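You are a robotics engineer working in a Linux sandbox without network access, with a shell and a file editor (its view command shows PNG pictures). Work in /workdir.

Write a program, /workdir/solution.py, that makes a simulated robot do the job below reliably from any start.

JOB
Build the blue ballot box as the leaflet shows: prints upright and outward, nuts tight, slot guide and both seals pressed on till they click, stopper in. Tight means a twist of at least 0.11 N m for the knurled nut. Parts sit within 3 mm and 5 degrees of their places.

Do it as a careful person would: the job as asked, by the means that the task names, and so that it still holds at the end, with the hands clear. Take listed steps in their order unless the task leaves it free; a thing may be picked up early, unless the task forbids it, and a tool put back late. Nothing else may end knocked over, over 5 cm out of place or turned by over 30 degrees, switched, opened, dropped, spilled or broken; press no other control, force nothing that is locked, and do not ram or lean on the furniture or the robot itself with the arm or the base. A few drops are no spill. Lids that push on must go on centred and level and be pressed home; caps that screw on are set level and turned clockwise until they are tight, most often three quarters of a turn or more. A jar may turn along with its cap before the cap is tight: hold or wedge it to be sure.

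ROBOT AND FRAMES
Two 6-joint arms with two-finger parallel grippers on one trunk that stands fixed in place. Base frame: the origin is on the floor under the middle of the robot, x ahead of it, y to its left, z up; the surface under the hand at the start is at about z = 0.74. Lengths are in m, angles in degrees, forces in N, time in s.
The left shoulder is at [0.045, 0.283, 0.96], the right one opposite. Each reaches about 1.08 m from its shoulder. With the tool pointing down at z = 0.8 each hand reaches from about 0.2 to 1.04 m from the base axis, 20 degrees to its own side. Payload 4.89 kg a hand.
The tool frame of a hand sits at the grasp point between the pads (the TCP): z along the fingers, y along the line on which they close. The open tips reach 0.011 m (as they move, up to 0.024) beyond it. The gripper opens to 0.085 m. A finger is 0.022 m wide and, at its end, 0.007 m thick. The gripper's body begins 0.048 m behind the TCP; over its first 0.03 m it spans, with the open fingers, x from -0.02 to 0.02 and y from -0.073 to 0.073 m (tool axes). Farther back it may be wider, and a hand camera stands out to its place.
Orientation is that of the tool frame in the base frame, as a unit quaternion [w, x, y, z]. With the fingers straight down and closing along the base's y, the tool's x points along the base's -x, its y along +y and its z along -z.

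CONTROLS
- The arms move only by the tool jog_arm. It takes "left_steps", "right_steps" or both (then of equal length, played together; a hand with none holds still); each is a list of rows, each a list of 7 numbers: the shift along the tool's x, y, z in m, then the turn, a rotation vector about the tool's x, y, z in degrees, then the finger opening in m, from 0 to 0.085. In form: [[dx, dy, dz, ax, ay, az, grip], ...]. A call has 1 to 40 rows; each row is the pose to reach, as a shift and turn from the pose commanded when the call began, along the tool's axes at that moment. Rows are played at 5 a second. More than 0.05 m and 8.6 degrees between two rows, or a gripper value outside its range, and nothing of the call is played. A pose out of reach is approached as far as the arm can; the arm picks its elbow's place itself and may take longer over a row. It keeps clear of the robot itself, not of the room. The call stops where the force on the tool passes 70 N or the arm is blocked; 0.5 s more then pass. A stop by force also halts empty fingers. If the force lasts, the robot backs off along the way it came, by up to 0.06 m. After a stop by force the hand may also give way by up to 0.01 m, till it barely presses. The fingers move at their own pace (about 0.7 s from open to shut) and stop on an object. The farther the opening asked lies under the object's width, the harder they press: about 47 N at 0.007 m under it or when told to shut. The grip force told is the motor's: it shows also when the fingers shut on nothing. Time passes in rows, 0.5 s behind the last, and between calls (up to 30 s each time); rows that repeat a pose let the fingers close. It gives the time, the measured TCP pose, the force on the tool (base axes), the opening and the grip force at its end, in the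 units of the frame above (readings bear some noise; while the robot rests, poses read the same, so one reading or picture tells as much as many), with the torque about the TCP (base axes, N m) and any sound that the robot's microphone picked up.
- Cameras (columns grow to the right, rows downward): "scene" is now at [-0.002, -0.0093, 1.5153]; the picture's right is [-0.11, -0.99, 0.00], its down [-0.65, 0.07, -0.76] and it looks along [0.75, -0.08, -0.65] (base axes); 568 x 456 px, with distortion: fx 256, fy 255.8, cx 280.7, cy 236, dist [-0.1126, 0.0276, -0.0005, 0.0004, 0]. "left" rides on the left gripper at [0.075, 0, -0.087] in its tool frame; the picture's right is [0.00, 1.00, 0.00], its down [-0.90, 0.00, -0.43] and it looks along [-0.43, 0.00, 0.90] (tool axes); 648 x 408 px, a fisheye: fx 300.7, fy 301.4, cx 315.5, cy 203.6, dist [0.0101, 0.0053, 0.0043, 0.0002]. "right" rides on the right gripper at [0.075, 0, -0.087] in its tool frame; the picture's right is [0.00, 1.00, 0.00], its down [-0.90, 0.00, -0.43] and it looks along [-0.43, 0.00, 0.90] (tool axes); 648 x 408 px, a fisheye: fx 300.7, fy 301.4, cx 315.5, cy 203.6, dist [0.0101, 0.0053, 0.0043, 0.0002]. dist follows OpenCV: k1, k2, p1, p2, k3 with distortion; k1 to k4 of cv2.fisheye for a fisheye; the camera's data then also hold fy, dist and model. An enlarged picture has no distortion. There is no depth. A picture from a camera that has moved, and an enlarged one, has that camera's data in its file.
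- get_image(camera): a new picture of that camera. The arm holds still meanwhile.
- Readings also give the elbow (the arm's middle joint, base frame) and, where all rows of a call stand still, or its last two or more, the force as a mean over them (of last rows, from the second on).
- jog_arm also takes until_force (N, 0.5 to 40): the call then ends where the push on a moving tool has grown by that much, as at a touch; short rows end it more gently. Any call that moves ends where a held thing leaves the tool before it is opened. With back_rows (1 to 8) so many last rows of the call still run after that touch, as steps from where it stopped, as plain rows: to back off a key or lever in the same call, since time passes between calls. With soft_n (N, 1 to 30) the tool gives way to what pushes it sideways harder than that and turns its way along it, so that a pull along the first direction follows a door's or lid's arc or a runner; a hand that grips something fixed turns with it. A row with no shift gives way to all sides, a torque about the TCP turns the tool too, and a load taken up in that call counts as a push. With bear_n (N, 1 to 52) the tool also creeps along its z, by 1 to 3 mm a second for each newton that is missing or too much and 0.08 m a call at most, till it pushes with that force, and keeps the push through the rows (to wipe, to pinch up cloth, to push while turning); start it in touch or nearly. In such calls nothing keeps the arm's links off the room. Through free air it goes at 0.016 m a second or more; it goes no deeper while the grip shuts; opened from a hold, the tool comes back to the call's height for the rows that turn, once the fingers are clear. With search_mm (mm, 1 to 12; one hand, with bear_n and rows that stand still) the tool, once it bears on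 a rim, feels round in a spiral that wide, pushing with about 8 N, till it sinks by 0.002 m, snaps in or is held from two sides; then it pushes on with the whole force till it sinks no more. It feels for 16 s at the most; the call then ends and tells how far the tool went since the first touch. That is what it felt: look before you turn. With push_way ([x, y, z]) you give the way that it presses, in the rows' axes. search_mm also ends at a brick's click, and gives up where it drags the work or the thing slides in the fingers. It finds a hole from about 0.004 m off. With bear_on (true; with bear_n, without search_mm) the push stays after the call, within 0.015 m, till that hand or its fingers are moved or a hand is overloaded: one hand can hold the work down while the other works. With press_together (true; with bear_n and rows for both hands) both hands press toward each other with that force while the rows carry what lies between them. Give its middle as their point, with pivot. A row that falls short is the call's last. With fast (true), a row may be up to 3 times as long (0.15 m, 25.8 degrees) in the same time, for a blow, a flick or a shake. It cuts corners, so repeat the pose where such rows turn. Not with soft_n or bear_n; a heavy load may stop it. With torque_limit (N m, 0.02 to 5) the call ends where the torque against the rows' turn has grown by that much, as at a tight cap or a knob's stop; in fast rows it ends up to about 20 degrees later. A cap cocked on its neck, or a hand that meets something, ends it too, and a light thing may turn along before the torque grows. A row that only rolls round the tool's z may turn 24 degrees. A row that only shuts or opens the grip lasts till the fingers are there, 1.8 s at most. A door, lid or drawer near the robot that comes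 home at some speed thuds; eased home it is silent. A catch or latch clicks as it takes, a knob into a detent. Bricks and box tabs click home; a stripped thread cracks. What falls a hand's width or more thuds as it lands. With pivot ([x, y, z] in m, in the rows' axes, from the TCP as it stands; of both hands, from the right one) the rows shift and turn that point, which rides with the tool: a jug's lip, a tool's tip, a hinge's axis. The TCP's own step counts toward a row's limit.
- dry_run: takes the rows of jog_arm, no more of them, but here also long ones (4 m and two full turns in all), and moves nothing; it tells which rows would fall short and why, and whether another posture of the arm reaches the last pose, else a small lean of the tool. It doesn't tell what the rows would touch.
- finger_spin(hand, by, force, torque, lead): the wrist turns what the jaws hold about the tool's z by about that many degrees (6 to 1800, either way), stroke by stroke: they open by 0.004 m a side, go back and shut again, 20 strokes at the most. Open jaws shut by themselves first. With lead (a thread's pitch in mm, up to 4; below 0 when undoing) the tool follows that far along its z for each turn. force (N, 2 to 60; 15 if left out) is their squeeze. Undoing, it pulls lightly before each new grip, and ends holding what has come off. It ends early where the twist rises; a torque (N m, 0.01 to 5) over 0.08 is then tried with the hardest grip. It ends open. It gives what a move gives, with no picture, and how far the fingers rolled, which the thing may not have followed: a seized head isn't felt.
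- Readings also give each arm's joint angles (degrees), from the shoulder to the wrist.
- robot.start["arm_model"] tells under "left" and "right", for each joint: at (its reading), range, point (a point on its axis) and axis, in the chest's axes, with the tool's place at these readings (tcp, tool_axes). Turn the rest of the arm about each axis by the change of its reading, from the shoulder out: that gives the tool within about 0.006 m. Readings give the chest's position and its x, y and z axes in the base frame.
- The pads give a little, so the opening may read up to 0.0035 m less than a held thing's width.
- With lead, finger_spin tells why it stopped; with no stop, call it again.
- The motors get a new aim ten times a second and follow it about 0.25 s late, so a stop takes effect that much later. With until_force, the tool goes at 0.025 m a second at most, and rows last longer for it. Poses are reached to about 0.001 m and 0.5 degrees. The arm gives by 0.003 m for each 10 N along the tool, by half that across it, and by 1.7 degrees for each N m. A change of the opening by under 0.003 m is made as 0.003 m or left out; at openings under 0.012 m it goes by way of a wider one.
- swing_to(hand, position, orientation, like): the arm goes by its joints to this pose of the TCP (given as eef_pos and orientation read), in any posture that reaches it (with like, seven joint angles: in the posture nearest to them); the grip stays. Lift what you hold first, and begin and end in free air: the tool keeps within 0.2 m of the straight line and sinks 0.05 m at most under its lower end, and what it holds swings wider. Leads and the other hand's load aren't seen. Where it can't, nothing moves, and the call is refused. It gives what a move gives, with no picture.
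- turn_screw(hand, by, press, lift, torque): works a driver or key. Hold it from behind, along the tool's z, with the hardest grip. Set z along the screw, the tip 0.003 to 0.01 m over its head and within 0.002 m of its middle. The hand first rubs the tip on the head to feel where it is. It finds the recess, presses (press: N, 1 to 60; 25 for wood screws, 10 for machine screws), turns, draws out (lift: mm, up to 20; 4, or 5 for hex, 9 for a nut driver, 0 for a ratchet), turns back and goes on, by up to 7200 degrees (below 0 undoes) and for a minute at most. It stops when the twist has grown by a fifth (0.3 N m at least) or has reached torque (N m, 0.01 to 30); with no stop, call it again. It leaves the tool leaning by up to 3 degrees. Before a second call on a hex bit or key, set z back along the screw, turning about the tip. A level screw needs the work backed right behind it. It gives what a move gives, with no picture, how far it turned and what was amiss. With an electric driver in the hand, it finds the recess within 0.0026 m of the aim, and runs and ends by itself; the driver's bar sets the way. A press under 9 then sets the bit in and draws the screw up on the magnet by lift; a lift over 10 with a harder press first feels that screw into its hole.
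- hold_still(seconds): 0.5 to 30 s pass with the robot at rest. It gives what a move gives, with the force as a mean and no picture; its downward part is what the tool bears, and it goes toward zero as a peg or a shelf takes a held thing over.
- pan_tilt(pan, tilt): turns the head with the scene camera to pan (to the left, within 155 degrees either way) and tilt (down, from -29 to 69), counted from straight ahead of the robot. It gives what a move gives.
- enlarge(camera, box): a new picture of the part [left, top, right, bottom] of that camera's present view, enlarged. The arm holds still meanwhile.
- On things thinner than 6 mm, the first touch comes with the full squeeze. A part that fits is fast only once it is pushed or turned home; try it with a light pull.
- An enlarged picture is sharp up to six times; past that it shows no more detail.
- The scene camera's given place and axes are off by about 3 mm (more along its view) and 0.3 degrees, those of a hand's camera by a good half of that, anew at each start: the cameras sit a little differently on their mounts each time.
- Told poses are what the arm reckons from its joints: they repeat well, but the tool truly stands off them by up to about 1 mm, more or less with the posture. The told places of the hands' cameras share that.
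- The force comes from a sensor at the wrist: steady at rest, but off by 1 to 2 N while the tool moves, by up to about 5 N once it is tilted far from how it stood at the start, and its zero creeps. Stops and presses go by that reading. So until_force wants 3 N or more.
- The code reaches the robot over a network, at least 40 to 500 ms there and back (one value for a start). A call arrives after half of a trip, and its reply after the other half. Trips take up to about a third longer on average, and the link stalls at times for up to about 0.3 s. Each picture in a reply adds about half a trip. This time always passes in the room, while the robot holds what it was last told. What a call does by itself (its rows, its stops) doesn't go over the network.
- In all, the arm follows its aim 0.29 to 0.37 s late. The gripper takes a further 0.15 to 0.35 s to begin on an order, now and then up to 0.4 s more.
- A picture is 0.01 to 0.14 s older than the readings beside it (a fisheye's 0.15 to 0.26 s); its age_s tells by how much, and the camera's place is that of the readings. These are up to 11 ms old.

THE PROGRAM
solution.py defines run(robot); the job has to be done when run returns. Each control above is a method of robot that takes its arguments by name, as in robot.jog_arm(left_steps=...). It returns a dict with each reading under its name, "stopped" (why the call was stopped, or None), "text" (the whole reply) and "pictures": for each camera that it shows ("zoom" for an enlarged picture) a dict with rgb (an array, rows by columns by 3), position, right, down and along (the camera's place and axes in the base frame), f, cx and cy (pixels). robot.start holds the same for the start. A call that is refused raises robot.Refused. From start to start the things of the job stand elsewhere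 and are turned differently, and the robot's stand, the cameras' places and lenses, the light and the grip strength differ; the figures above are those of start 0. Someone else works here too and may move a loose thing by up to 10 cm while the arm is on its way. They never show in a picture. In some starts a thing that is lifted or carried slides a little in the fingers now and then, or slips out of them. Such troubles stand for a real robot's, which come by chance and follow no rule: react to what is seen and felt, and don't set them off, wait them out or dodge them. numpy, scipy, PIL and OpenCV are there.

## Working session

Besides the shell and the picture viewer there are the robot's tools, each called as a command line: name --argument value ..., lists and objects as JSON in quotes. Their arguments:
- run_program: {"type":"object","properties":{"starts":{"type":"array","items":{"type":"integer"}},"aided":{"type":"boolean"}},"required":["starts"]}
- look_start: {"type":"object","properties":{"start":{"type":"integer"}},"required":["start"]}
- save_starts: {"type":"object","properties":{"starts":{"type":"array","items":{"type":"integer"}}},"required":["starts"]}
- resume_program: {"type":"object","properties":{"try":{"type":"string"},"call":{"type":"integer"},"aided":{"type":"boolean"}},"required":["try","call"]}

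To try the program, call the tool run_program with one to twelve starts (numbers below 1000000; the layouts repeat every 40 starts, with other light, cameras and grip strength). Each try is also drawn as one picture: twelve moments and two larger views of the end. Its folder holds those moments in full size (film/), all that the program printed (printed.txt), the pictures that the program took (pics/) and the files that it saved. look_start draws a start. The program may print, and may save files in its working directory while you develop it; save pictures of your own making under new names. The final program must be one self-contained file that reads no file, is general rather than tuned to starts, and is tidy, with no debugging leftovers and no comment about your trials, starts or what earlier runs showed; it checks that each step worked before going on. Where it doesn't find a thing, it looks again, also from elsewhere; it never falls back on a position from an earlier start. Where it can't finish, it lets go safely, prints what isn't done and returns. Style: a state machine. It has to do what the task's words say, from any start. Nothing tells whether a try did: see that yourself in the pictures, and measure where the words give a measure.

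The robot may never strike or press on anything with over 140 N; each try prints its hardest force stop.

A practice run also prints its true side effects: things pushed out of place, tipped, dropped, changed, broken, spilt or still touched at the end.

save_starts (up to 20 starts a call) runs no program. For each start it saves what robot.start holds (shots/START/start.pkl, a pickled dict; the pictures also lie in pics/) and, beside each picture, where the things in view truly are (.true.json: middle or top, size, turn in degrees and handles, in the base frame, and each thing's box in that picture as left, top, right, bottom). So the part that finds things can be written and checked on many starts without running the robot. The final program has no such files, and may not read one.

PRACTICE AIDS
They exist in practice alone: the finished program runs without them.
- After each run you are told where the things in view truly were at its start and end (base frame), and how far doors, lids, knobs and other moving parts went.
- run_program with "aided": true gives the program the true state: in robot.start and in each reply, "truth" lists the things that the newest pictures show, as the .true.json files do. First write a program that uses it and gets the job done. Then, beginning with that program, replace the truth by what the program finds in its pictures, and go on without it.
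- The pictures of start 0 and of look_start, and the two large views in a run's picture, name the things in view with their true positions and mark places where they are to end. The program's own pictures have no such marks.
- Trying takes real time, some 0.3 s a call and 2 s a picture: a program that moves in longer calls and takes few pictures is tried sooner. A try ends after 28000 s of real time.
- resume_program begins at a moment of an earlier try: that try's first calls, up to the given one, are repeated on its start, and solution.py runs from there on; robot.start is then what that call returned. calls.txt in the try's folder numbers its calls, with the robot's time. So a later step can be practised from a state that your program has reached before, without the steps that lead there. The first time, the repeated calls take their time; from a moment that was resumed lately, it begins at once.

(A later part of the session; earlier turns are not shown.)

```bash
cd /workdir && cat dev/p8_skills.py
```

```text
# ---------------------------------------------------------------- looking

SPOTS = [(0.72, 0.22), (0.93, 0.22), (0.93, 0.04), (0.72, 0.04),
         (0.72, -0.62), (0.93, -0.62), (0.93, -0.38), (0.72, -0.38), (0.72, -0.15), (0.93, -0.15)]
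HELD = np.array([1.2 * MM, 0.4 * MM, 1.2 * MM, 0.4, 2.5, 0.4])
IN_PLANE = np.array([1, 0, 1, 0, 1, 0])
PADS = at(z=0.014)


def fit_near(view, shape, pose, spreads, screens):
    """The shape's pose within the first spread, or within a later one where that fits better; else None."""
    best, best_share = None, 0.45
    for spread in spreads:
        seen, share = locate([view], shape, pose, spread, screens)
        if share > best_share:
            best, best_share = seen, share + 0.05
        if best_share > 0.85:
            break
    return best


class Crew:
    """Both arms at the bench: moving about and looking at things."""

    def __init__(self, robot):
        self.robot = robot
        self.right, self.left = Arm(robot, "right"), Arm(robot, "left")
        self.bench = Bench()

    def other(self, arm):
        return self.left if arm is self.right else self.right

    def obstacles(self, arm, *without):
        other = self.other(arm)
        return np.vstack([self.bench.boxes(arm.load, other.load, *without), other.space(other.pose)])

    def go(self, arm, goal):
        arm.travel(goal, self.obstacles(arm))

    def park(self, arm):
        goal = at(0.45, 0.5 * arm.side, 1.05) @ DOWN
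        if apart(arm.pose, goal) > 0.01:
            self.go(arm, goal)

    def view(self, arm, points):
        view, other = arm.view(points), self.other(arm)
        view.screens.append((hand_shape(other.gap), other.pose))
        return view

    def scan(self, spots, yaw=0.0):
        """A view of the table round each of these spots."""
        views = []
        for x, y in spots:
            arm, point = self.left if y > 0 else self.right, np.array([x, y, TABLE])
            self.park(self.other(arm))
            self.go(arm, arm.within_reach(arm.sighting(point, 0.42, yaw * arm.side, 60 * (x - 0.8))))
            if arm.trust < 0.85 and arm.gap > WIDE - 3 * MM:
                arm.calibrate()
            views.append(self.view(arm, point + np.array([(0.15 * i, 0.17 * j, 0) for i, j in SIGNS])))
        return views

    def search(self, kind):
        """Looks for a missing thing: where it was last, then all over, then all over from the side."""
        rounds = [(SPOTS, 0), ([(x - 0.04, y - 0.06) for x, y in SPOTS], -35)]
        if kind in self.bench.last_seen:
            rounds = [([self.bench.last_seen[kind]], yaw) for yaw in (0, -35)] + rounds
        for spots, yaw in rounds:
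            if self.bench.loose(kind) and kind not in self.bench.last_seen:
                break
            self.bench.survey(self.scan(spots, yaw))
        self.bench.last_seen.pop(kind, None)
        if not self.bench.loose(kind):
            raise Trouble(f"no {kind} is to be seen")

    def find_again(self, thing):
        """Finds a thing that wasn't at its place: moved along with its carrier, or else on its own."""
        root = self.bench.root(thing)
        if len(self.bench.with_riders(root)) > 1:
            if self.bench.find_moved(root, self.scan([root.pose[:2, 3]])[0]) or self.bench.with_riders(thing)[1:]:
                return
        if thing.kind not in PANELS:
            self.bench.forget(thing)
            self.search(thing.kind)

    def measure(self, arm, thing):
        """The thing's pose in a new picture; None if it isn't about where it was."""
        view = self.view(arm, apply(thing.pose, thing.shape.corners))
        return fit_near(view, thing.shape, thing.pose, [thing.spread(), thing.spread(4)], self.bench.screens(thing))

    def update(self, arm, thing):
        """Measures a thing anew, and makes sure that the plan for it still holds."""
        before, pose = thing.pose, self.measure(arm, thing)
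        if pose is None:
            raise Trouble(f"the {thing.kind} isn't where it was", thing)
        self.bench.move(thing, pose)
        if apart(before, pose) > 8 * MM:
            raise Trouble(f"the {thing.kind} has been moved")

    def measure_load(self, arm, view, free=1.0):
        """Finds how the load lies in the fingers; free weights the ways in which it may have shifted."""
        thing, pads = arm.load, arm.pose @ PADS
        spreads = [HELD * np.maximum(free * (1 + scale * IN_PLANE), 0.01) for scale in (0, 4)]
        seen = fit_near(view, thing.shape.moved(inv(PADS) @ arm.hold), pads, spreads, self.bench.screens(thing))
        if seen is None:
            raise Trouble(f"the {thing.kind} can't be made out in the fingers")
        arm.hold = inv(arm.pose) @ seen @ inv(PADS) @ arm.hold
        thing.pose = arm.pose @ arm.hold

    def own_look(self, arm):
        """Measures the load with its hand's camera, which sees a panel only edge on."""
        view = self.view(arm, apply(arm.load.pose, arm.load.shape.corners))
        self.measure_load(arm, view, 1 - IN_PLANE if arm.load.kind in PANELS else 1.0)

    def side_look(self, drop):
        """Measures the right hand's panel against the base with the left camera, from clear of its way down."""
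        left, right, base = self.left, self.right, self.bench.one("base")
        panel = right.load
        obstacles = np.vstack([self.obstacles(left), right.space(at(z=-drop) @ right.pose)])
        poses = [left.sighting(panel.pose[:3, 3], distance, yaw, 45) for distance in (0.33, 0.4) for yaw in range(-100, 31, 10)]
        costs = [left.strain([T], left.gap, obstacles) - 3 * abs(T[:3, 2] @ panel.pose[:3, 1]) for T in poses]
        if np.isinf(min(costs)):
            raise Trouble("the left hand can't get a look at the panel")
        self.go(left, poses[np.argmin(costs)])
        view = self.view(left, np.vstack([apply(thing.pose, thing.shape.corners) for thing in (panel, base)]))
        seen = fit_near(view, BASE, base.pose, [RESTING * [0.5, 0.5, 1.7, 0.7, 0.7, 0.15]], self.bench.screens(base))
        if seen is not None:
            view.camera = base.pose @ inv(seen) @ view.camera
        self.measure_load(right, view, IN_PLANE)

    def rod_shift(self, arm, seat):
        """How far the seat's rod stands from where the plate puts it."""
        base = self.bench.one("base")
        shaft = Shape([rod(seat.corner, FLOOR + POST_HIGH + PLATE)])
        view = self.view(arm, apply(base.pose, shaft.corners))
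        seen = fit_near(view, shaft, base.pose, [[0.7 * MM, 0.7 * MM, 0.2 * MM, 0.01, 0.01, 0.01]], self.bench.screens(base))
        return np.eye(4) if seen is None else at(*(seen - base.pose)[:2, 3])

    def confirm(self, arm, thing):
        """Sees that a part sits in its place, looking a second time from farther off if need be."""
        pose = self.measure(arm, thing)
        if pose is None:
            self.go(arm, arm.within_reach(arm.sighting(apply(thing.pose, thing.shape.corners).mean(0), 0.28, 20, 15)))
            pose = self.measure(arm, thing)
        if pose is None or apart(pose, thing.pose) > 3 * MM or lean_of(pose) > 4:
            raise Trouble(f"the {thing.kind} doesn't sit in its place", thing)
        return pose


def print_faces(view, panel):
    """Whether the print, with its red tick in the upper half, is on the side that the view shows."""
    x, z = np.meshgrid(np.arange(-30, 31) * MM, np.arange(5, 105) * MM)
    red = sample(np.float32(tinted(view, "red")[0]), view.project(apply(panel.pose, np.dstack([x, 0 * x, z])))) > 0.5
    if red.sum() > 40 and z[red].mean() < PANEL_HIGH / 2 * MM:
        raise Trouble("a printed panel stands on its head")
    return red.sum() > 40


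# ---------------------------------------------------------------- handling

PROBES = [(0, 0), (1.2, 0), (-1.2, 0), (0, 1.3), (0, -1.3), (1.2, 1.3), (-1.2, -1.3), (1.2, -1.3), (-1.2, 1.3)]
HANDOVER = site(660, 50, 920, -90)
NUT_PITCH, STROKE, TIGHT = 0.8 * MM, 320, 0.16


class Builder(Crew):
    """The hands' skills; each raises Trouble where it finds that it didn't work."""

    def take(self, arm, thing, grip):
        arm.grip = grip.width + SPARE
        self.go(arm, thing.pose @ grip.pose @ at(z=-STAND_OFF))
        self.update(arm, thing)
        self.close_on(arm, thing, grip)

    def close_on(self, arm, thing, grip):
        T = thing.pose @ grip.pose
        near = T @ at(z=-0.025)
        arm.play(arm.line(arm.aim, near, 0.015) + arm.line(near, T, 0.005) + [T], until_force=6)
        if apart(arm.pose, T) > 4 * MM:
            raise Trouble(f"the fingers met something on the way to the {thing.kind}", thing)
        arm.fingers(0.0)
        if not arm.grips(grip.width):
            raise Trouble(f"the fingers missed the {thing.kind}", thing)
        thing.width = grip.width
        arm.hold = inv(arm.pose) @ thing.pose
        arm.hold[1, 3] = inv(grip.pose)[1, 3]

    def pick(self, arm, things, ways):
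        """Lifts the first of the things that the hand can carry along one of the ways; gives that way."""
        for thing in things:
            obstacles = self.obstacles(arm, thing)
            choice = best_grip(arm, thing, ways, obstacles, obstacles)
            if choice:
                self.take(arm, thing, choice[0])
                arm.load, thing.carrier = thing, None
                arm.shift(at(z=LIFTS[thing.kind]) @ arm.aim, 0.01)
                return choice[1]
        raise Trouble(f"the {arm.name} hand can't get at the {things[0].kind}")

    def let_go(self, arm):
        arm.load = None
        arm.fingers(min(WIDE, max(13 * MM, arm.gap + 8 * MM)))
        arm.shift(arm.within_reach(arm.aim @ at(z=-STAND_OFF)))

    def slide(self, arm, thing, goal):
        """Pinches a thing that carries others and slides it along the table."""
        family = self.bench.with_riders(thing)
        choice = best_grip(arm, thing, [sliding(thing.pose, goal, 0.015)], self.obstacles(arm), self.obstacles(arm, *family))
        if not choice:
            raise Trouble(f"the {arm.name} hand can't get at the {thing.kind}")
        self.take(arm, thing, choice[0])
        arm.play([T @ inv(arm.hold) for T in sliding(thing.pose, goal, 0.005)], until_force=25)
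        self.bench.move(thing, arm.pose @ arm.hold)
        self.let_go(arm)
        self.update(arm, thing)

    def set_down(self, arm, pose):
        thing = arm.load
        self.go(arm, at(z=0.02) @ pose @ inv(arm.hold))
        self.own_look(arm)
        arm.shift(at(z=6 * MM) @ pose @ inv(arm.hold))
        arm.sink(np.arange(1, 11) * MM, 4)
        self.let_go(arm)
        thing.pose = pose

    def put_aside(self, thing, avoid):
        places = free_places(self.bench, self.right, thing, avoid)
        if not places:
            raise Trouble(f"there is no free spot for the {thing.kind}")
        self.set_down(self.right, self.pick(self.right, [thing], [[at(z=0.02) @ T, T] for T in places])[-1])

    def put_away(self, arm, avoid=()):
        """Sets whatever the hand holds on a free spot of the table."""
        if arm.load:
            places = free_places(self.bench, arm, arm.load, avoid)
            if not places:
                raise Trouble(f"there is no free spot for the {arm.load.kind}")
            self.set_down(arm, places[0])

    def draw_back(self, arm):
        """Frees an empty hand along its fingers, and raises a full one."""
        if arm.load and arm.pose[2, 3] < 0.99:
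            arm.shift(arm.within_reach(at(z=min(0.13, 1.0 - arm.pose[2, 3])) @ arm.aim), 0.01)
        elif not arm.load and clearance(arm.body(arm.pose, arm.gap), self.bench.boxes()) < 0.03:
            self.let_go(arm)

    def pass_panel(self, kind):
        """The left hand draws a panel from the rack, and the right takes it over by its top edge."""
        left, right = self.left, self.right
        self.go(right, right.sighting(apply(HANDOVER, [0, 0, 0.055]), 0.22, 15, 45))
        if not left.load:
            self.pick(left, self.bench.loose(kind), [[]])
        panel, grip = left.load, taking_over(kind)
        self.go(left, HANDOVER @ inv(left.hold))
        face = self.view(right, apply(panel.pose, panel.shape.corners))
        self.measure_load(left, face)
        facing_away = kind == "printed" and not print_faces(face, panel)
        if angle_between(panel.pose, HANDOVER) > 2:
            self.go(left, HANDOVER @ inv(left.hold))
        right.grip = 0.02
        self.go(right, panel.pose @ grip.pose @ at(z=-0.04))
        self.measure_load(left, self.view(right, apply(panel.pose, panel.shape.corners)), 2 * (1 - IN_PLANE))
        self.close_on(right, panel, grip)
        right.load, right.hold = panel, right.hold @ rz(180 * facing_away)
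        self.let_go(left)
        self.go(left, at(0.6, 0.35, 1.05) @ pointing(-90, 40))

    def align(self, arm, seat):
        """Brings the load over its seat and measures both; gives the pose in which it will sit."""
        host, top = self.bench.one(seat.host), self.bench.one("top")
        poses = seat.poses(self.bench)
        costs = [way_strain(arm, seat.way(T), inv(arm.hold), arm.load.width, self.obstacles(arm)) for T in poses]
        local = inv(host.pose) @ poses[np.argmin(costs)]

        def over():
            return at(z=seat.hover) @ host.pose @ local @ inv(arm.hold)

        aside = [over() @ at(y=y) for y in (-0.12, 0.12)] if seat.kind == "top" else [over()]
        self.go(arm, max(aside, key=arm.slack))
        self.update(arm, top if top.fitted else host)
        for _ in range(3):
            if apart(over(), arm.pose) > 3 * MM or angle_between(over(), arm.pose) > 1.5:
                arm.shift(over())
            self.own_look(arm)
            if seat.kind in PANELS:
                self.side_look(seat.hover)
            if apart(over(), arm.pose) < 4 * MM and angle_between(over(), arm.pose) < 2:
                break
        return (np.eye(4) if seat.corner is None else self.rod_shift(arm, seat)) @ host.pose @ local

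    def settle(self, arm, pose):
        """Moves the load's foot to that pose, making up for how the arm misses its aim."""
        aim = pose @ inv(arm.hold)
        for _ in range(3):
            arm.play(arm.line(arm.aim, aim, 0.005) + [aim])
            miss = (pose - arm.load.pose)[:3, 3]
            if norm(miss[:2]) < 0.45 * MM:
                break
            aim = at(*0.7 * miss) @ aim

    def insert(self, arm, seat, pose):
        """Feels the load into its opening, trying round the aim where it catches, and lowers it till it rests."""
        def height():
            return (arm.load.pose - pose)[2, 3]

        for x, y in PROBES:
            self.settle(arm, pose @ site(x, y, 3) @ at(z=seat.entry))
            arm.sink(np.arange(1, 10) * 0.8 * MM, 4)
            if height() < seat.entry - 2.6 * MM:
                break
            arm.shift(at(z=4 * MM) @ arm.aim)
        else:
            raise Trouble(f"the {seat.kind} doesn't find its opening")
        for force in (6, 12, 20):
            near = max(MM, height() - seat.rest - 3 * MM)
            arm.sink([*np.arange(5 * MM, near, 5 * MM), *(near + np.arange(7) * MM)], force)
            if height() < seat.rest + 2 * MM:
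                return
        raise Trouble(f"the {seat.kind} sticks on its way down")

    def fit(self, seat):
        """Fetches a part and sets it in its seat."""
        arm = self.right
        if not arm.load and not self.bench.loose(seat.kind):
            self.search(seat.kind)
        if not arm.load and seat.kind in PANELS:
            self.pass_panel(seat.kind)
        elif not arm.load:
            self.park(self.left)
            things = sorted(self.bench.loose(seat.kind), key=lambda thing: norm(thing.pose[:3, 3] - arm.shoulder))
            self.pick(arm, things, [seat.way(T) for T in seat.poses(self.bench)])
        thing, pose = arm.load, self.align(arm, seat)
        self.insert(arm, seat, pose)
        arm.load, thing.pose = None, at(z=seat.rest) @ pose
        self.let_go(arm)
        seen = self.confirm(arm, thing)
        if seat.kind in ("top", "guide", "nut"):
            thing.pose = at(*seen[:2, 3], thing.pose[2, 3]) @ rz(yaw_of(seen))
        thing.carrier, thing.fitted, seat.part = self.bench.one(seat.host), True, thing

    def screw_down(self, seat):
        """Runs the nut down its rod in long strokes, then tries that it is tight."""
        arm, nut = self.right, seat.part
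        plate = seat.poses(self.bench)[0][2, 3]

        def round_nut(back=0.0):
            return arm.tool((nut.pose @ GRIPS["nut"][0].pose)[:3, 3] + back * UP, -UP, arm.twist(arm.aim))

        arm.grip = 0.028
        self.go(arm, round_nut(0.035))
        arm.play(arm.line(arm.aim, round_nut(), 0.005), until_force=6)
        stopped = False
        for _ in range(16):
            arm.grip = 0.028
            arm.roll(arm.twist(arm.aim) - STROKE / 2)
            pose = self.measure(arm, nut)
            if pose is None:
                raise Trouble("the nut isn't between the fingers", nut)
            nut.pose = at(*pose[:3, 3]) @ rz(yaw_of(nut.pose))
            if stopped and nut.pose[2, 3] < plate + 1.5 * MM:
                break
            if apart(arm.pose, round_nut()) > MM or lean_of(arm.aim @ DOWN) > 0.7:
                arm.shift(round_nut())
            arm.grip = 0.017
            stopped = arm.roll(STROKE, NUT_PITCH * STROKE / 360, torque_limit=TIGHT + 0.04)
        else:
            raise Trouble("the nut doesn't run down")
        arm.roll(90)
        reply = arm.read(self.robot.finger_spin(hand=arm.name, by=360, lead=NUT_PITCH / MM, torque=TIGHT))
        arm.aim = arm.pose
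        self.let_go(arm)
        if "rose to the torque" not in reply["text"]:
            raise Trouble("the nut isn't tight")

    def press_home(self, seat):
        """Presses on the part's top with the fingertips, harder each time, till it clicks."""
        arm, thing = self.right, seat.part
        arm.grip = 0.0 if thing.kind == "seal" else 0.013
        tips = [T @ at(z=thing.shape.high[2]) @ DOWN @ at(z=-finger_tip(arm.grip)) for T in all_round(seat.symmetry, thing.pose)]
        touch = min(tips, key=lambda T: abs(arm.twist(T) - arm.twist(arm.aim)) + 360 * (abs(arm.twist(T)) > 172))
        arm.fingers(arm.grip)
        self.go(arm, at(z=0.025) @ touch)
        arm.sink([*np.arange(5, 21, 5) * MM, *np.arange(21, 31) * MM], 4)
        if apart(arm.pose, touch) > 3 * MM:
            raise Trouble(f"the fingertips missed the {thing.kind}", thing)
        for force in (24, 38, 52):
            if not arm.clicked():
                arm.play([arm.aim] * 10, bear_n=force)
                arm.aim = arm.pose
        arm.shift(at(z=0.05) @ touch)
        if not arm.clicked():
            raise Trouble(f"the {thing.kind} doesn't click")
        thing.pose = at(z=seat.poses(self.bench)[0][2, 3] - thing.pose[2, 3]) @ thing.pose
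```

```bash
cd /workdir && cat dev/p9_job.py dev/fake.py
```

```text
# ---------------------------------------------------------------- the job

State = enum.Enum("State", "SURVEY MAKE_ROOM POSTS RACK PANELS TOP NUTS SEALS GUIDE STOPPER CHECK RECOVER GIVE_UP END")
FITTING = {State.POSTS: (["post"], State.RACK), State.PANELS: (PANELS, State.TOP), State.TOP: (["top"], State.NUTS),
           State.NUTS: (["nut"], State.SEALS), State.SEALS: (["seal"], State.GUIDE),
           State.GUIDE: (["guide"], State.STOPPER), State.STOPPER: (["stopper"], State.CHECK)}
PATIENCE = 6


class Job:
    """The state machine: each state does one piece of work and gives the next state."""

    def __init__(self, robot):
        self.robot = robot
        self.builder = Builder(robot)
        self.bench = self.builder.bench
        self.seats = box_seats()
        self.state = self.interrupted = State.SURVEY
        self.trouble, self.setbacks = None, 0

    def run(self):
        while self.state is not State.END:
            self.state = self.step()

    def step(self):
        handlers = {State.SURVEY: self.survey, State.MAKE_ROOM: self.make_room, State.RACK: self.draw_rack,
                    State.CHECK: self.check, State.RECOVER: self.recover, State.GIVE_UP: self.give_up}
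        try:
            return handlers.get(self.state, self.fit_next)()
        except (Trouble, self.robot.Refused) as trouble:
            print(f"{self.state.name}: {trouble}")
            if self.state is not State.RECOVER:
                self.interrupted = self.state
            self.trouble, self.setbacks = trouble, self.setbacks + 1
            return State.RECOVER if self.setbacks < PATIENCE else State.GIVE_UP

    def survey(self):
        views = self.builder.scan(SPOTS)
        self.bench.edge = table_edge(views)
        self.bench.survey(views)
        for kind in ("base", "top", "rack"):
            if not self.bench.all(kind):
                self.builder.search(kind)
        return State.MAKE_ROOM

    def make_room(self):
        """Clears small parts away and slides the base to where the right hand reaches all of it."""
        arm, base = self.builder.right, self.bench.one("base")
        goal = base_place(self.bench, arm, self.seats)
        avoid = np.vstack([swept(BASE, base.pose, goal), FINISHED.boxes(goal)])
        if arm.load:
            self.builder.put_away(arm, avoid)
        elif thing := in_the_way(self.bench, arm, goal):
            self.builder.put_aside(thing, avoid)
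        elif goal is not base.pose:
            self.builder.slide(arm, base, goal)
        else:
            return State.POSTS
        return State.MAKE_ROOM

    def draw_rack(self):
        """Draws the rack a little nearer where its last panels are out of reach."""
        rack = self.bench.one("rack")
        goal = rack_place(self.bench, self.builder.left)
        if goal is not rack.pose:
            self.builder.park(self.builder.right)
            self.builder.slide(self.builder.left, rack, goal)
        return State.PANELS

    def fit_next(self):
        kinds, following = FITTING[self.state]
        seat = next((seat for seat in self.seats if seat.kind in kinds and not seat.done), None)
        if not seat:
            return following
        if not seat.part:
            self.builder.right.heard.clear()
            self.builder.fit(seat)
        if seat.kind == "nut":
            self.builder.screw_down(seat)
        elif seat.kind in ("seal", "guide"):
            self.builder.press_home(seat)
        seat.done, self.setbacks = True, 0
        return self.state

    def check(self):
        """Takes a last look at the finished box, and takes the hands away."""
        arm, top = self.builder.right, self.bench.one("top")
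        self.builder.go(arm, arm.within_reach(arm.sighting(top.pose[:3, 3], 0.28, 10, 0)))
        self.builder.update(arm, top)
        for seat in self.seats:
            if seat.kind in ("seal", "stopper"):
                self.builder.confirm(arm, seat.part)
        self.builder.park(arm)
        self.builder.park(self.builder.left)
        print("The ballot box is built.")
        return State.END

    def recover(self):
        """Draws the hands back, and finds again what was missed."""
        missed = getattr(self.trouble, "missed", None)
        for arm in sorted((self.builder.right, self.builder.left), key=lambda arm: bool(arm.load)):
            self.builder.draw_back(arm)
        if missed in self.bench.things and not any(missed is arm.load for arm in (self.builder.right, self.builder.left)):
            self.builder.find_again(missed)
        for seat in self.seats:
            if seat.part and seat.part not in self.bench.things:
                seat.part, seat.done = None, False
        return State.POSTS if self.interrupted is State.CHECK else self.interrupted

    def give_up(self):
        """Sets down what the hands hold, takes them away and tells what is left to do."""
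        for arm in (self.builder.right, self.builder.left):
            for action in (self.builder.draw_back, self.builder.put_away, self.builder.park):
                try:
                    action(arm)
                except (Trouble, self.robot.Refused) as trouble:
                    print(trouble)
        left = collections.Counter(seat.kind for seat in self.seats if not seat.done)
        print("Not done:", ", ".join(f"{count} x {kind}" for kind, count in left.items()) or "the last check")
        return State.END


def run(robot):
    Job(robot).run()
"""Offline check of planning: a kinematic robot, true poses instead of pictures."""
exec(open('/workdir/dev/layouts.py').read())
import re, traceback
class Fake:
    class Refused(Exception): pass
    def __init__(s, n):
        s.start = start_of(n); s.T = {}; s.g = dict(left=.085, right=.085); s.t = 0; s.calls = 0; s.arms = {}
        for h in ('left', 'right'): s.T[h] = Arm(s, h).pose
        s.floor = None; s.width = {}
    def reply(s, stopped=None, text=''):
        r = dict(stopped=stopped, text=text)
        for h in s.T:
            x, y, z, w = Rotation.from_matrix(s.T[h][:3, :3]).as_quat()
            r.update({h + '_orientation': [w, x, y, z], h + '_eef_pos': s.T[h][:3, 3], h + '_finger_gap': max(s.g[h], s.width.get(h, 0)), h + '_contact_force': [0, 0, 0]})
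        return r
    def jog_arm(s, left_steps=None, right_steps=None, until_force=None, torque_limit=None, bear_n=None):
        h, rows = ('left', left_steps) if left_steps else ('right', right_steps); T0 = s.T[h]; a = s.arms[h]; s.calls += 1; s.t += 0.7
        assert 1 <= len(rows) <= 40
        for r in rows:
            T = T0 @ nudge(r[:6]); d = inv(s.T[h]) @ T; rv = rotvec_of(d)
            assert norm(d[:3, 3]) <= 0.05 and (norm(rv) <= 8.6 or (norm(rv[:2]) < 0.01 and abs(rv[2]) <= 24)), (d[:3, 3], rv)
            s.t += max(0.2, norm(d[:3, 3]) / 0.025 if until_force else 0)
            if a.slack(T) < 0 or abs(a.twist(T)) > 175 or abs(a.twist(T) - a.twist(s.T[h])) > 60:
                print('   !! reach', h, round(a.slack(T), 4), round(a.twist(T)), T[:3, 3]); return s.reply(text='hand out of reach')
            if s.floor is not None and until_force and T[2, 3] < s.floor: return s.reply('force')
            if abs(r[6] - s.g[h]) > 0.002: s.t += 0.8
            s.T[h], s.g[h] = T, r[6]
            if r[6] > s.width.get(h, 0) + 0.003: s.width[h] = 0
        return s.reply('torque' if torque_limit and s.strokes() else None, 'heard: snap' if bear_n else '')
    def strokes(s):
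        s.nut.pose = at(z=-0.00072) @ s.nut.pose; return s.nut.pose[2, 3] < 0.8645
    def finger_spin(s, **k): s.t += 18; return s.reply(text='rose to the torque')
class B(Builder):
    def view(s, arm, points): s.robot.t += 0.5; return None
    def measure(s, arm, t): s.robot.t += 0.5; return t.pose
    def measure_load(s, *a): pass
    def rod_shift(s, *a): return np.eye(4)
    def close_on(s, arm, thing, grip):
        s.robot.width[arm.name] = 0; f = arm.fingers
        def fingers(g): s.robot.width[arm.name] = grip.width; f(g)
        arm.fingers = fingers; Builder.close_on(s, arm, thing, grip); del arm.fingers
        tilt = lean_of(arm.pose @ DOWN)
        if tilt > 1 and thing.kind not in PANELS: s.notes.append('%s%d' % (thing.kind, round(tilt)))
    def insert(s, arm, seat, pose):
        s.robot.floor = (at(z=seat.rest - 0.0005) @ pose @ inv(arm.hold))[2, 3]; Builder.insert(s, arm, seat, pose); s.robot.floor = None
    def set_down(s, arm, pose):
        s.notes.append('ASIDE:' + arm.load.kind); s.robot.floor = (pose @ inv(arm.hold))[2, 3]; Builder.set_down(s, arm, pose); s.robot.floor = None
    def screw_down(s, seat): s.robot.nut = seat.part; Builder.screw_down(s, seat)
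    def press_home(s, seat):
        s.robot.floor = seat.part.pose[2, 3] + seat.part.shape.high[2] + 0.024; Builder.press_home(s, seat); s.robot.floor = None
    def slide(s, arm, t, goal):
        s.notes.append('SLIDE:%s(%d,%d,%d)' % (t.kind, *np.round((goal - t.pose)[:2, 3] * 1000), round(wrap(yaw_of(goal) - yaw_of(t.pose))))); Builder.slide(s, arm, t, goal)
fit_near = lambda *a: None
print_faces = lambda *a: True
Arm.calibrate = lambda s: None
def trial(n):
    r = Fake(n); job = Job(r); b = job.builder = B(r); b.notes = []; r.arms = dict(left=b.left, right=b.right); t0 = time.process_time()
    b.scan(SPOTS); bench = job.bench = b.bench = bench_of(n); bench.edge = min(t.pose[0, 3] for t in bench.things) - 0.06
    bench.edge = float(np.clip(bench.one('holder').pose[0, 3] - 0.11, 0.55, 0.64))
    rng = np.random.default_rng(n)
    def scatter(kind, x, y):
        while True:
            P = at(bench.edge + rng.uniform(*x), rng.uniform(*y) + bench.one('base').pose[1, 3], TABLE) @ rz(rng.uniform(-100, -80))
            if clearance(SHAPES[kind].boxes(P), bench.boxes()) > 0.015: return bench.add(kind, P)
    if not bench.all('stand'): scatter('stand', (0.13, 0.19), (-0.44, -0.33))
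    while len(bench.all('nut')) < 4: scatter('nut', (0.04, 0.36), (-0.45, 0.1))
    job.state = State.MAKE_ROOM
    try: job.run()
    except Exception: traceback.print_exc()
    print(n, 't', int(r.t), 'calls', r.calls, 'cpu', int(time.process_time() - t0), *b.notes, flush=True)
if __name__ == '__main__':
    for n in map(int, sys.argv[1:]): trial(n)
```

```bash
cd /workdir && cat dev/p3_vision.py dev/p4_find.py
```

```text
# ---------------------------------------------------------------- pictures

def camera_of(picture):
    T = at(*picture["position"])
    axes = np.stack([picture[k] for k in ("right", "down", "along")], 1)
    T[:3, :3] = Rotation.from_matrix(axes).as_matrix()
    return T


class View:
    """An enlarged picture, with the camera's pose and what may hide things in it."""

    def __init__(self, picture, camera):
        self.rgb = picture["rgb"].astype(np.float32)
        self.smooth = cv2.GaussianBlur(self.rgb, (0, 0), 0.8)
        self.f = picture["f"]
        self.centre = np.array([picture["cx"], picture["cy"]])
        self.size = np.array(self.rgb.shape[1::-1])
        self.camera = camera
        self.screens = []
        self.fields = {}
        grain = (self.rgb - self.smooth)[::3, ::3]
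        self.faint = max(0.9, 0.6 * float(np.median(norm(grain))))

    @property
    def eye(self):
        return self.camera[:3, 3]

    def project(self, points):
        local = (points - self.eye) @ self.camera[:3, :3]
        return local[..., :2] / np.maximum(local[..., 2:], 1e-3) * self.f + self.centre

    def inside(self, uv, border=0):
        return ((uv >= border) & (uv <= self.size - 1 - border)).all(-1)

    def on_level(self, uv, z):
        """Where the sight lines through these pixels meet the height z."""
        flat = (np.asarray(uv, float) - self.centre) / self.f
        rays = np.concatenate([flat, np.ones_like(flat[..., :1])], -1) @ self.camera[:3, :3].T
        return self.eye + rays * (z - self.eye[2]) / rays[..., 2:]

    def pixel(self, point):
        """The size of a pixel at that point."""
        return float((point - self.eye) @ self.camera[:3, 2]) / self.f

    def hidden(self, points, screens, grow):
        out = np.zeros(len(points), bool)
        for shape, pose in screens:
            back = inv(pose)
            local, eye = apply(back, points), apply(back, self.eye)
            for solid in shape.solids:
                out |= solid.hides(local, eye, grow)
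        return out

    def edge_field(self, blur):
        """Strength and direction of the edges, as a doubled angle, spread over blur pixels."""
        if 0 not in self.fields:
            gx = cv2.Sobel(self.smooth, cv2.CV_32F, 1, 0) / 8
            gy = cv2.Sobel(self.smooth, cv2.CV_32F, 0, 1) / 8
            xx, yy, xy = (gx * gx).sum(2), (gy * gy).sum(2), (gx * gy).sum(2)
            self.fields[0] = np.dstack([xx - yy, 2 * xy]) / (xx + yy + (3 * self.faint) ** 2)[..., None]
        blur = max(1, round(blur))
        if blur not in self.fields:
            self.fields[blur] = cv2.GaussianBlur(self.fields[0], (0, 0), blur)
        return self.fields[blur]


def sample(image, uv):
    """The image's values at pixel places given as rows by columns by 2."""
    uv = uv.astype(np.float32)
    return cv2.remap(image, uv[..., 0], uv[..., 1], cv2.INTER_LINEAR)


def outline(view, shape, pose, screens, spacing=5.0):
    """Points and directions along the shape's visible edges, in its own frame."""
    eye = apply(inv(pose), view.eye)
    pieces = [s.edges(eye) for s in shape.solids] + [(line[:-1], line[1:]) for line in shape.lines]
    a, b = (np.vstack(p) for p in zip(*pieces))
    length = norm(view.project(apply(pose, a)) - view.project(apply(pose, b))).clip(0, 3000)
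    ends = np.cumsum(length)
    marks = np.arange(spacing / 2, ends[-1], spacing)
    k = np.searchsorted(ends, marks)
    points = b[k] - (b - a)[k] * ((ends[k] - marks) / length[k])[:, None]
    ways = unit(b - a)[k]
    keep = view.inside(view.project(apply(pose, points)), 4)
    points, ways = points[keep], ways[keep]
    placed = apply(pose, points)
    keep = ~view.hidden(placed, [(shape, pose)], -0.05 * MM)
    keep &= ~view.hidden(placed, view.screens + list(screens), 0.7 * MM)
    return points[keep], ways[keep]


def across(view, pose, points, ways):
    """Pixel places of edge points, and the directions across the edges there."""
    uv = view.project(apply(pose, points))
    along = unit(view.project(apply(pose, points + ways * 1e-4)) - uv)
    return uv, along[:, ::-1] * [1, -1]


def edge_offsets(view, uv, normals, reach):
    """How far along each normal the likeliest edge lies; nan where there is none."""
    steps = np.arange(-np.ceil(reach) - 2, np.ceil(reach) + 2.1, 0.5)
    line = uv[:, None] + normals[:, None] * steps[:, None]
    side = (normals[:, ::-1] * [1, -1])[:, None]
    profile = sum(sample(view.smooth, line + side * k) for k in (-2, -1, 0, 1, 2)) / 5
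    slope = norm(profile[:, 4:] - profile[:, :-4]) / 2
    slope[~view.inside(line[:, 2:-2], 3)] = 0
    before, here, after = slope[:, :-2], slope[:, 1:-1], slope[:, 2:]
    steps = steps[3:-3]
    peak = (here >= before) & (here > after) & (here > view.faint) & (before * after > 0)
    merit = peak * np.sqrt(here) * np.exp(-(steps / reach) ** 2)
    rows, k = np.arange(len(uv)), merit.argmax(1)
    bend = (before - 2 * here + after)[rows, k]
    fine = 0.25 * (before - after)[rows, k] / np.minimum(bend, -1e-6)
    return np.where(peak[rows, k], steps[k] + fine, np.nan)


def refine(views, shape, pose, spread, screens=(), reach=6.0, prior=None):
    """Fits the shape's pose to the edges; also gives the share of its edges that were seen.

    spread tells how far the pose may be from the prior, along and about the shape's axes.
    """
    prior = pose if prior is None else prior
    spread = np.asarray(spread, float)
    probes = np.array([nudge(s) for s in np.diag([1e-5] * 3 + [5e-3] * 3)])
    share = 0.0
    for span in (reach, reach, 0.7 * reach, 0.5 * reach, 2.5, 2.0, 2.0):
        span = max(span, 2.0)
        found, total = [], 0
        for view in views:
            points, ways = outline(view, shape, pose, screens)
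            if len(points):
                uv, normals = across(view, pose, points, ways)
                offset = edge_offsets(view, uv, normals, span)
                ok = np.isfinite(offset)
                found.append((view, points[ok], normals[ok], uv[ok] + normals[ok] * offset[ok, None]))
                total += len(points)
        if sum(len(f[1]) for f in found) < 8:
            return pose, 0.0

        def misses(T):
            return np.concatenate([((v.project(apply(T, p)) - goal) * n).sum(1) for v, p, n, goal in found])

        for _ in range(3):
            miss = misses(pose)
            slope = np.stack([(misses(pose @ P) - miss) for P in probes], 1) / ([1e-5] * 3 + [5e-3] * 3)
            weight = 1 / (1 + (miss / (0.3 * span)) ** 2) ** 2 * min(1.0, 150 / len(miss))
            off = inv(prior) @ pose
            drift = np.concatenate([off[:3, 3], rotvec_of(off)]) / spread
            J = slope * spread
            step = np.linalg.solve(J.T @ (J * weight[:, None]) + np.eye(6), -J.T @ (weight * miss) - drift)
            pose = pose @ nudge(step * spread)
        share = float((np.abs(misses(pose)) < 1.0).sum()) / max(total, 30)
    return pose, share


def rank(view, shape, poses, screens, blur):
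    """Scores poses that lie near each other by how well the edges follow the shape."""
    middle = poses[len(poses) // 2]
    points, ways = outline(view, shape, middle, screens)
    if not len(points):
        return np.zeros(len(poses))
    pick = np.linspace(0, len(points) - 1, min(len(points), 250)).astype(int)
    points, ways = points[pick], ways[pick]
    turn, shift = poses[:, :3, :3].transpose(0, 2, 1), poses[:, None, :3, 3]
    uv = view.project(points @ turn + shift)
    u, v = np.moveaxis(unit(view.project((points + ways * 1e-4) @ turn + shift) - uv), -1, 0)
    field = sample(view.edge_field(blur), uv)
    return (field[..., 0] * (v * v - u * u) - field[..., 1] * 2 * u * v).mean(1)


def likeliest(view, shape, pose, spread, screens, tries):
    """The best places on a grid within twice the spread of that pose, and its pitch in pixels."""
    points = outline(view, shape, pose, screens)[0]
    if not len(points):
        return [], 0.0
    uv = view.project(apply(pose, points))
    travel = np.array([np.percentile(norm(view.project(apply(pose @ nudge(2 * s), points)) - uv), 80)
                       for s in np.diag(spread)])
    pitch = 2.5
    while np.prod(2 * np.round(travel / pitch) + 1) > 5000:
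        pitch *= 1.1
    counts = np.round(travel / pitch).astype(int)
    cells = np.array(list(itertools.product(*[range(-n, n + 1) for n in counts])))
    steps = cells * 2 * spread / np.maximum(counts, 1)
    poses = np.tile(np.eye(4), (len(steps), 1, 1))
    poses[:, :3, :3] = Rotation.from_rotvec(steps[:, 3:], degrees=True).as_matrix()
    poses[:, :3, 3] = steps[:, :3]
    poses = pose @ poses
    score = rank(view, shape, poses, screens, pitch / 2)
    best = []
    while len(best) < tries and np.isfinite(score.max()):
        best.append(poses[score.argmax()])
        score[np.abs(cells - cells[score.argmax()]).max(1) < 2] = -np.inf
    return best, pitch


def locate(views, shape, pose, spread, screens=(), tries=4):
    """Searches for the shape within twice the spread of that pose, and fits it."""
    spread = np.asarray(spread, float)
    best = pose, 0.0
    for free in (np.ones(6), [1, 1, 0, 0, 0, 0], [1, 0, 1, 0, 0, 0]):
        starts, pitch = likeliest(views[0], shape, best[0], spread * free, screens, tries)
        fits = [refine(views, shape, T, spread, screens, 1.2 * pitch, pose) for T in starts]
        best, tries = max([best] + fits, key=lambda fit: fit[1]), 1
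    return best


# ---------------------------------------------------------------- finding things

MAP_CORNER, MAP_SIZE = np.array([0.54, -0.85]), (580, 1250)
TINTS = {"blue": ((-2.0, 0.45), (-0.1, 3.0)), "yellow": ((-0.15, -4.0), (0.35, -0.52)),
         "red": ((0.42, -0.35), (3.0, 0.6)), "wood": ((0.1, -0.52), (0.42, -0.12)),
         "teal": ((-0.8, 0.0), (-0.13, 0.42)), "table": ((-0.08, -0.08), (0.08, 0.08))}
RESTING = np.array([2 * MM, 2 * MM, 0.4 * MM, 0.15, 0.15, 1.5])
RACK_SLOTS = [at(0, y * MM, 8 * MM) for y in (-54, -18, 18, 54)]
RACK_PANELS = ["window", "window", "printed", "printed"]
SHAPES = {"base": BASE, "post": POST, "window": WINDOW, "printed": PRINTED, "top": TOP, "nut": NUT, "seal": SEAL,
          "guide": GUIDE, "stopper": STOPPER, "holder": HOLDER, "rack": RACK, "stand": STAND}


def from_above(view, image, height):
    """The image as a map of the level that high over the table, at 1 mm a pixel."""
    middle = view.on_level(view.centre, TABLE + height)
    square = middle + 0.05 * np.array([(i, j, 0) for i, j in SIGNS])
    cells = (square[:, :2] - MAP_CORNER) / MM
    warp = cv2.getPerspectiveTransform(np.float32(view.project(square)), np.float32(cells))
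    return cv2.warpPerspective(np.float32(image), warp, MAP_SIZE)


def tinted(view, name):
    """Where the picture has that tint against the table's, and where it is bright enough to tell."""
    logs = np.log(view.smooth + 2)
    ratios, light = logs[..., ::2] - logs[..., 1:2], view.smooth.max(2)
    plain = (norm(ratios - [0.11, -0.18]) < 0.15) & (light > 60)
    if not plain.any():
        return plain, plain
    ratios -= np.median(ratios[plain], 0)
    clear = light > (0.42 if name == "red" else 0.3) * np.median(light[plain])
    return clear & (ratios > TINTS[name][0]).all(2) & (ratios < TINTS[name][1]).all(2), clear


def table_edge(views):
    """How far ahead the table begins."""
    votes = sum(from_above(view, np.dstack([tinted(view, "table")[0], view.rgb[..., 0] >= 0]), 0.0) for view in views)
    plain, seen = votes.sum(0).T
    return MAP_CORNER[0] + np.argmax(plain > 0.5 * seen + 1) * MM


def patches(views, name, height, lengths, widths):
    """Table poses, x along their length, of the patches that have that tint and size (mm)."""
    votes = sum(from_above(view, np.dstack(tinted(view, name)), height) for view in views)
    mask = cv2.morphologyEx(np.uint8(votes[..., 0] > 0.4 * votes[..., 1] + 0.05), cv2.MORPH_OPEN, np.ones((3, 3)))
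    poses = []
    for contour in cv2.findContours(mask, cv2.RETR_EXTERNAL, cv2.CHAIN_APPROX_SIMPLE)[0]:
        middle, size, angle = cv2.minAreaRect(contour)
        if lengths[0] < max(size) < lengths[1] and widths[0] < min(size) < widths[1]:
            poses.append(at(*(MAP_CORNER + np.multiply(middle, MM)), TABLE) @ rz(angle + 90 * (size[1] > size[0])))
    return poses


def bores(views, height):
    """Places of small dark holes with a brighter ring all round, that high over the table."""
    darkness = np.zeros(MAP_SIZE[::-1], np.float32)
    ring = np.zeros((11, 11), np.uint8)
    cv2.circle(ring, (5, 5), 5, 1)
    for view in views:
        grey = from_above(view, view.smooth.mean(2), height)
        hole = cv2.blur(grey, (3, 3))
        darkness = np.maximum(darkness, (cv2.erode(grey, ring) - hole) / (cv2.dilate(grey, ring) + 20))
    peaks = (darkness > 0.22) & (darkness == cv2.dilate(darkness, np.ones((15, 15))))
    return [at(*(MAP_CORNER + cell[::-1] * MM), TABLE) for cell in np.argwhere(peaks)]


def facing(views, shape, pose, count=2):
    """The views that show most of the shape, the best first."""
    def merit(view):
        uv = view.project(apply(pose, shape.corners))
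        return view.inside(uv, 10).mean() - 0.3 * norm(uv.mean(0) - view.centre) / view.size[0]
    ranked = sorted(views, key=merit, reverse=True)[:count]
    return ranked[:1] + [view for view in ranked[1:] if merit(view) > 0.6]


def best_fit(views, shape, guesses, screens=()):
    """The best of the fits from these pairs of pose and spread, with its share."""
    return max((locate(facing(views, shape, pose), shape, pose, spread, screens) for pose, spread in guesses),
               key=lambda fit: fit[1])


def stopper_guesses(T):
    standing = [(T @ at(z=z * MM), RESTING * [1, 1.5, 1.5, 20, 1, 1]) for z in (0, 7)]
    lying = [(T @ at(z=9 * MM) @ rx(s * 90) @ at(z=-14 * MM), RESTING * [1, 0.4, 7, 30, 10, 0.1]) for s in (-1, 1)]
    return standing + lying


def candidates(kind, views):
    """For each place where such a thing may be, the poses and spreads worth fitting."""
    if kind in ("base", "top"):
        return [[(T @ rz(turn), RESTING) for turn in (0, 180)[:1 + (kind == "top")]]
                for T in patches(views, "blue", 8 * MM, (190, 250), (140, 195))]
    if kind == "guide":
        return [[(T, RESTING)] for T in patches(views, "yellow", 16 * MM, (90, 130), (15, 45))]
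    if kind == "stopper":
        return [stopper_guesses(T) for T in patches(views, "red", 16 * MM, (75, 125), (8, 45))]
    if kind == "seal":
        return [[(T, RESTING)] for T in patches(views, "red", 12 * MM, (10, 30), (9, 24))]
    if kind == "stand":
        return [[(T, RESTING * [2, 2, 1, 1, 1, 2])] for T in patches(views, "wood", 10 * MM, (95, 140), (22, 58))]
    if kind == "nut":
        return [[(T, RESTING * [0.5, 0.5, 1, 1, 1, 0.01])] for T in bores(views, 14 * MM)]
    if kind == "post":
        return [[(T @ at(z=10 * MM), RESTING * [0.5, 0.5, 1, 2, 2, 15])] for T in bores(views, 120 * MM)]
    return [[(T @ rz(turn) @ at(y=36 * MM), RESTING * [8, 8, 1, 1, 1, 5]) for turn in (0, 180)]
            for T in patches(views, "teal", 70 * MM, (90, 170), (25, 140))]


FULL_RACK = Shape(RACK.solids + [SHAPES[kind].moved(slot).solids[0] for slot, kind in zip(RACK_SLOTS, RACK_PANELS)])


def find(kind, views, screens, edge):
    """The poses of all such things in the views, each with the share of its edges seen, the best first."""
    shape = FULL_RACK if kind == "rack" else SHAPES[kind]
    places = [guesses for guesses in candidates(kind, views) if guesses[0][0][0, 3] > edge + 6 * MM]
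    fits = sorted((best_fit(views, shape, guesses, screens) for guesses in places), key=lambda fit: -fit[1])
    return [fit for k, fit in enumerate(fits) if all(apart(fit[0], other[0]) > 12 * MM for other in fits[:k])]
```

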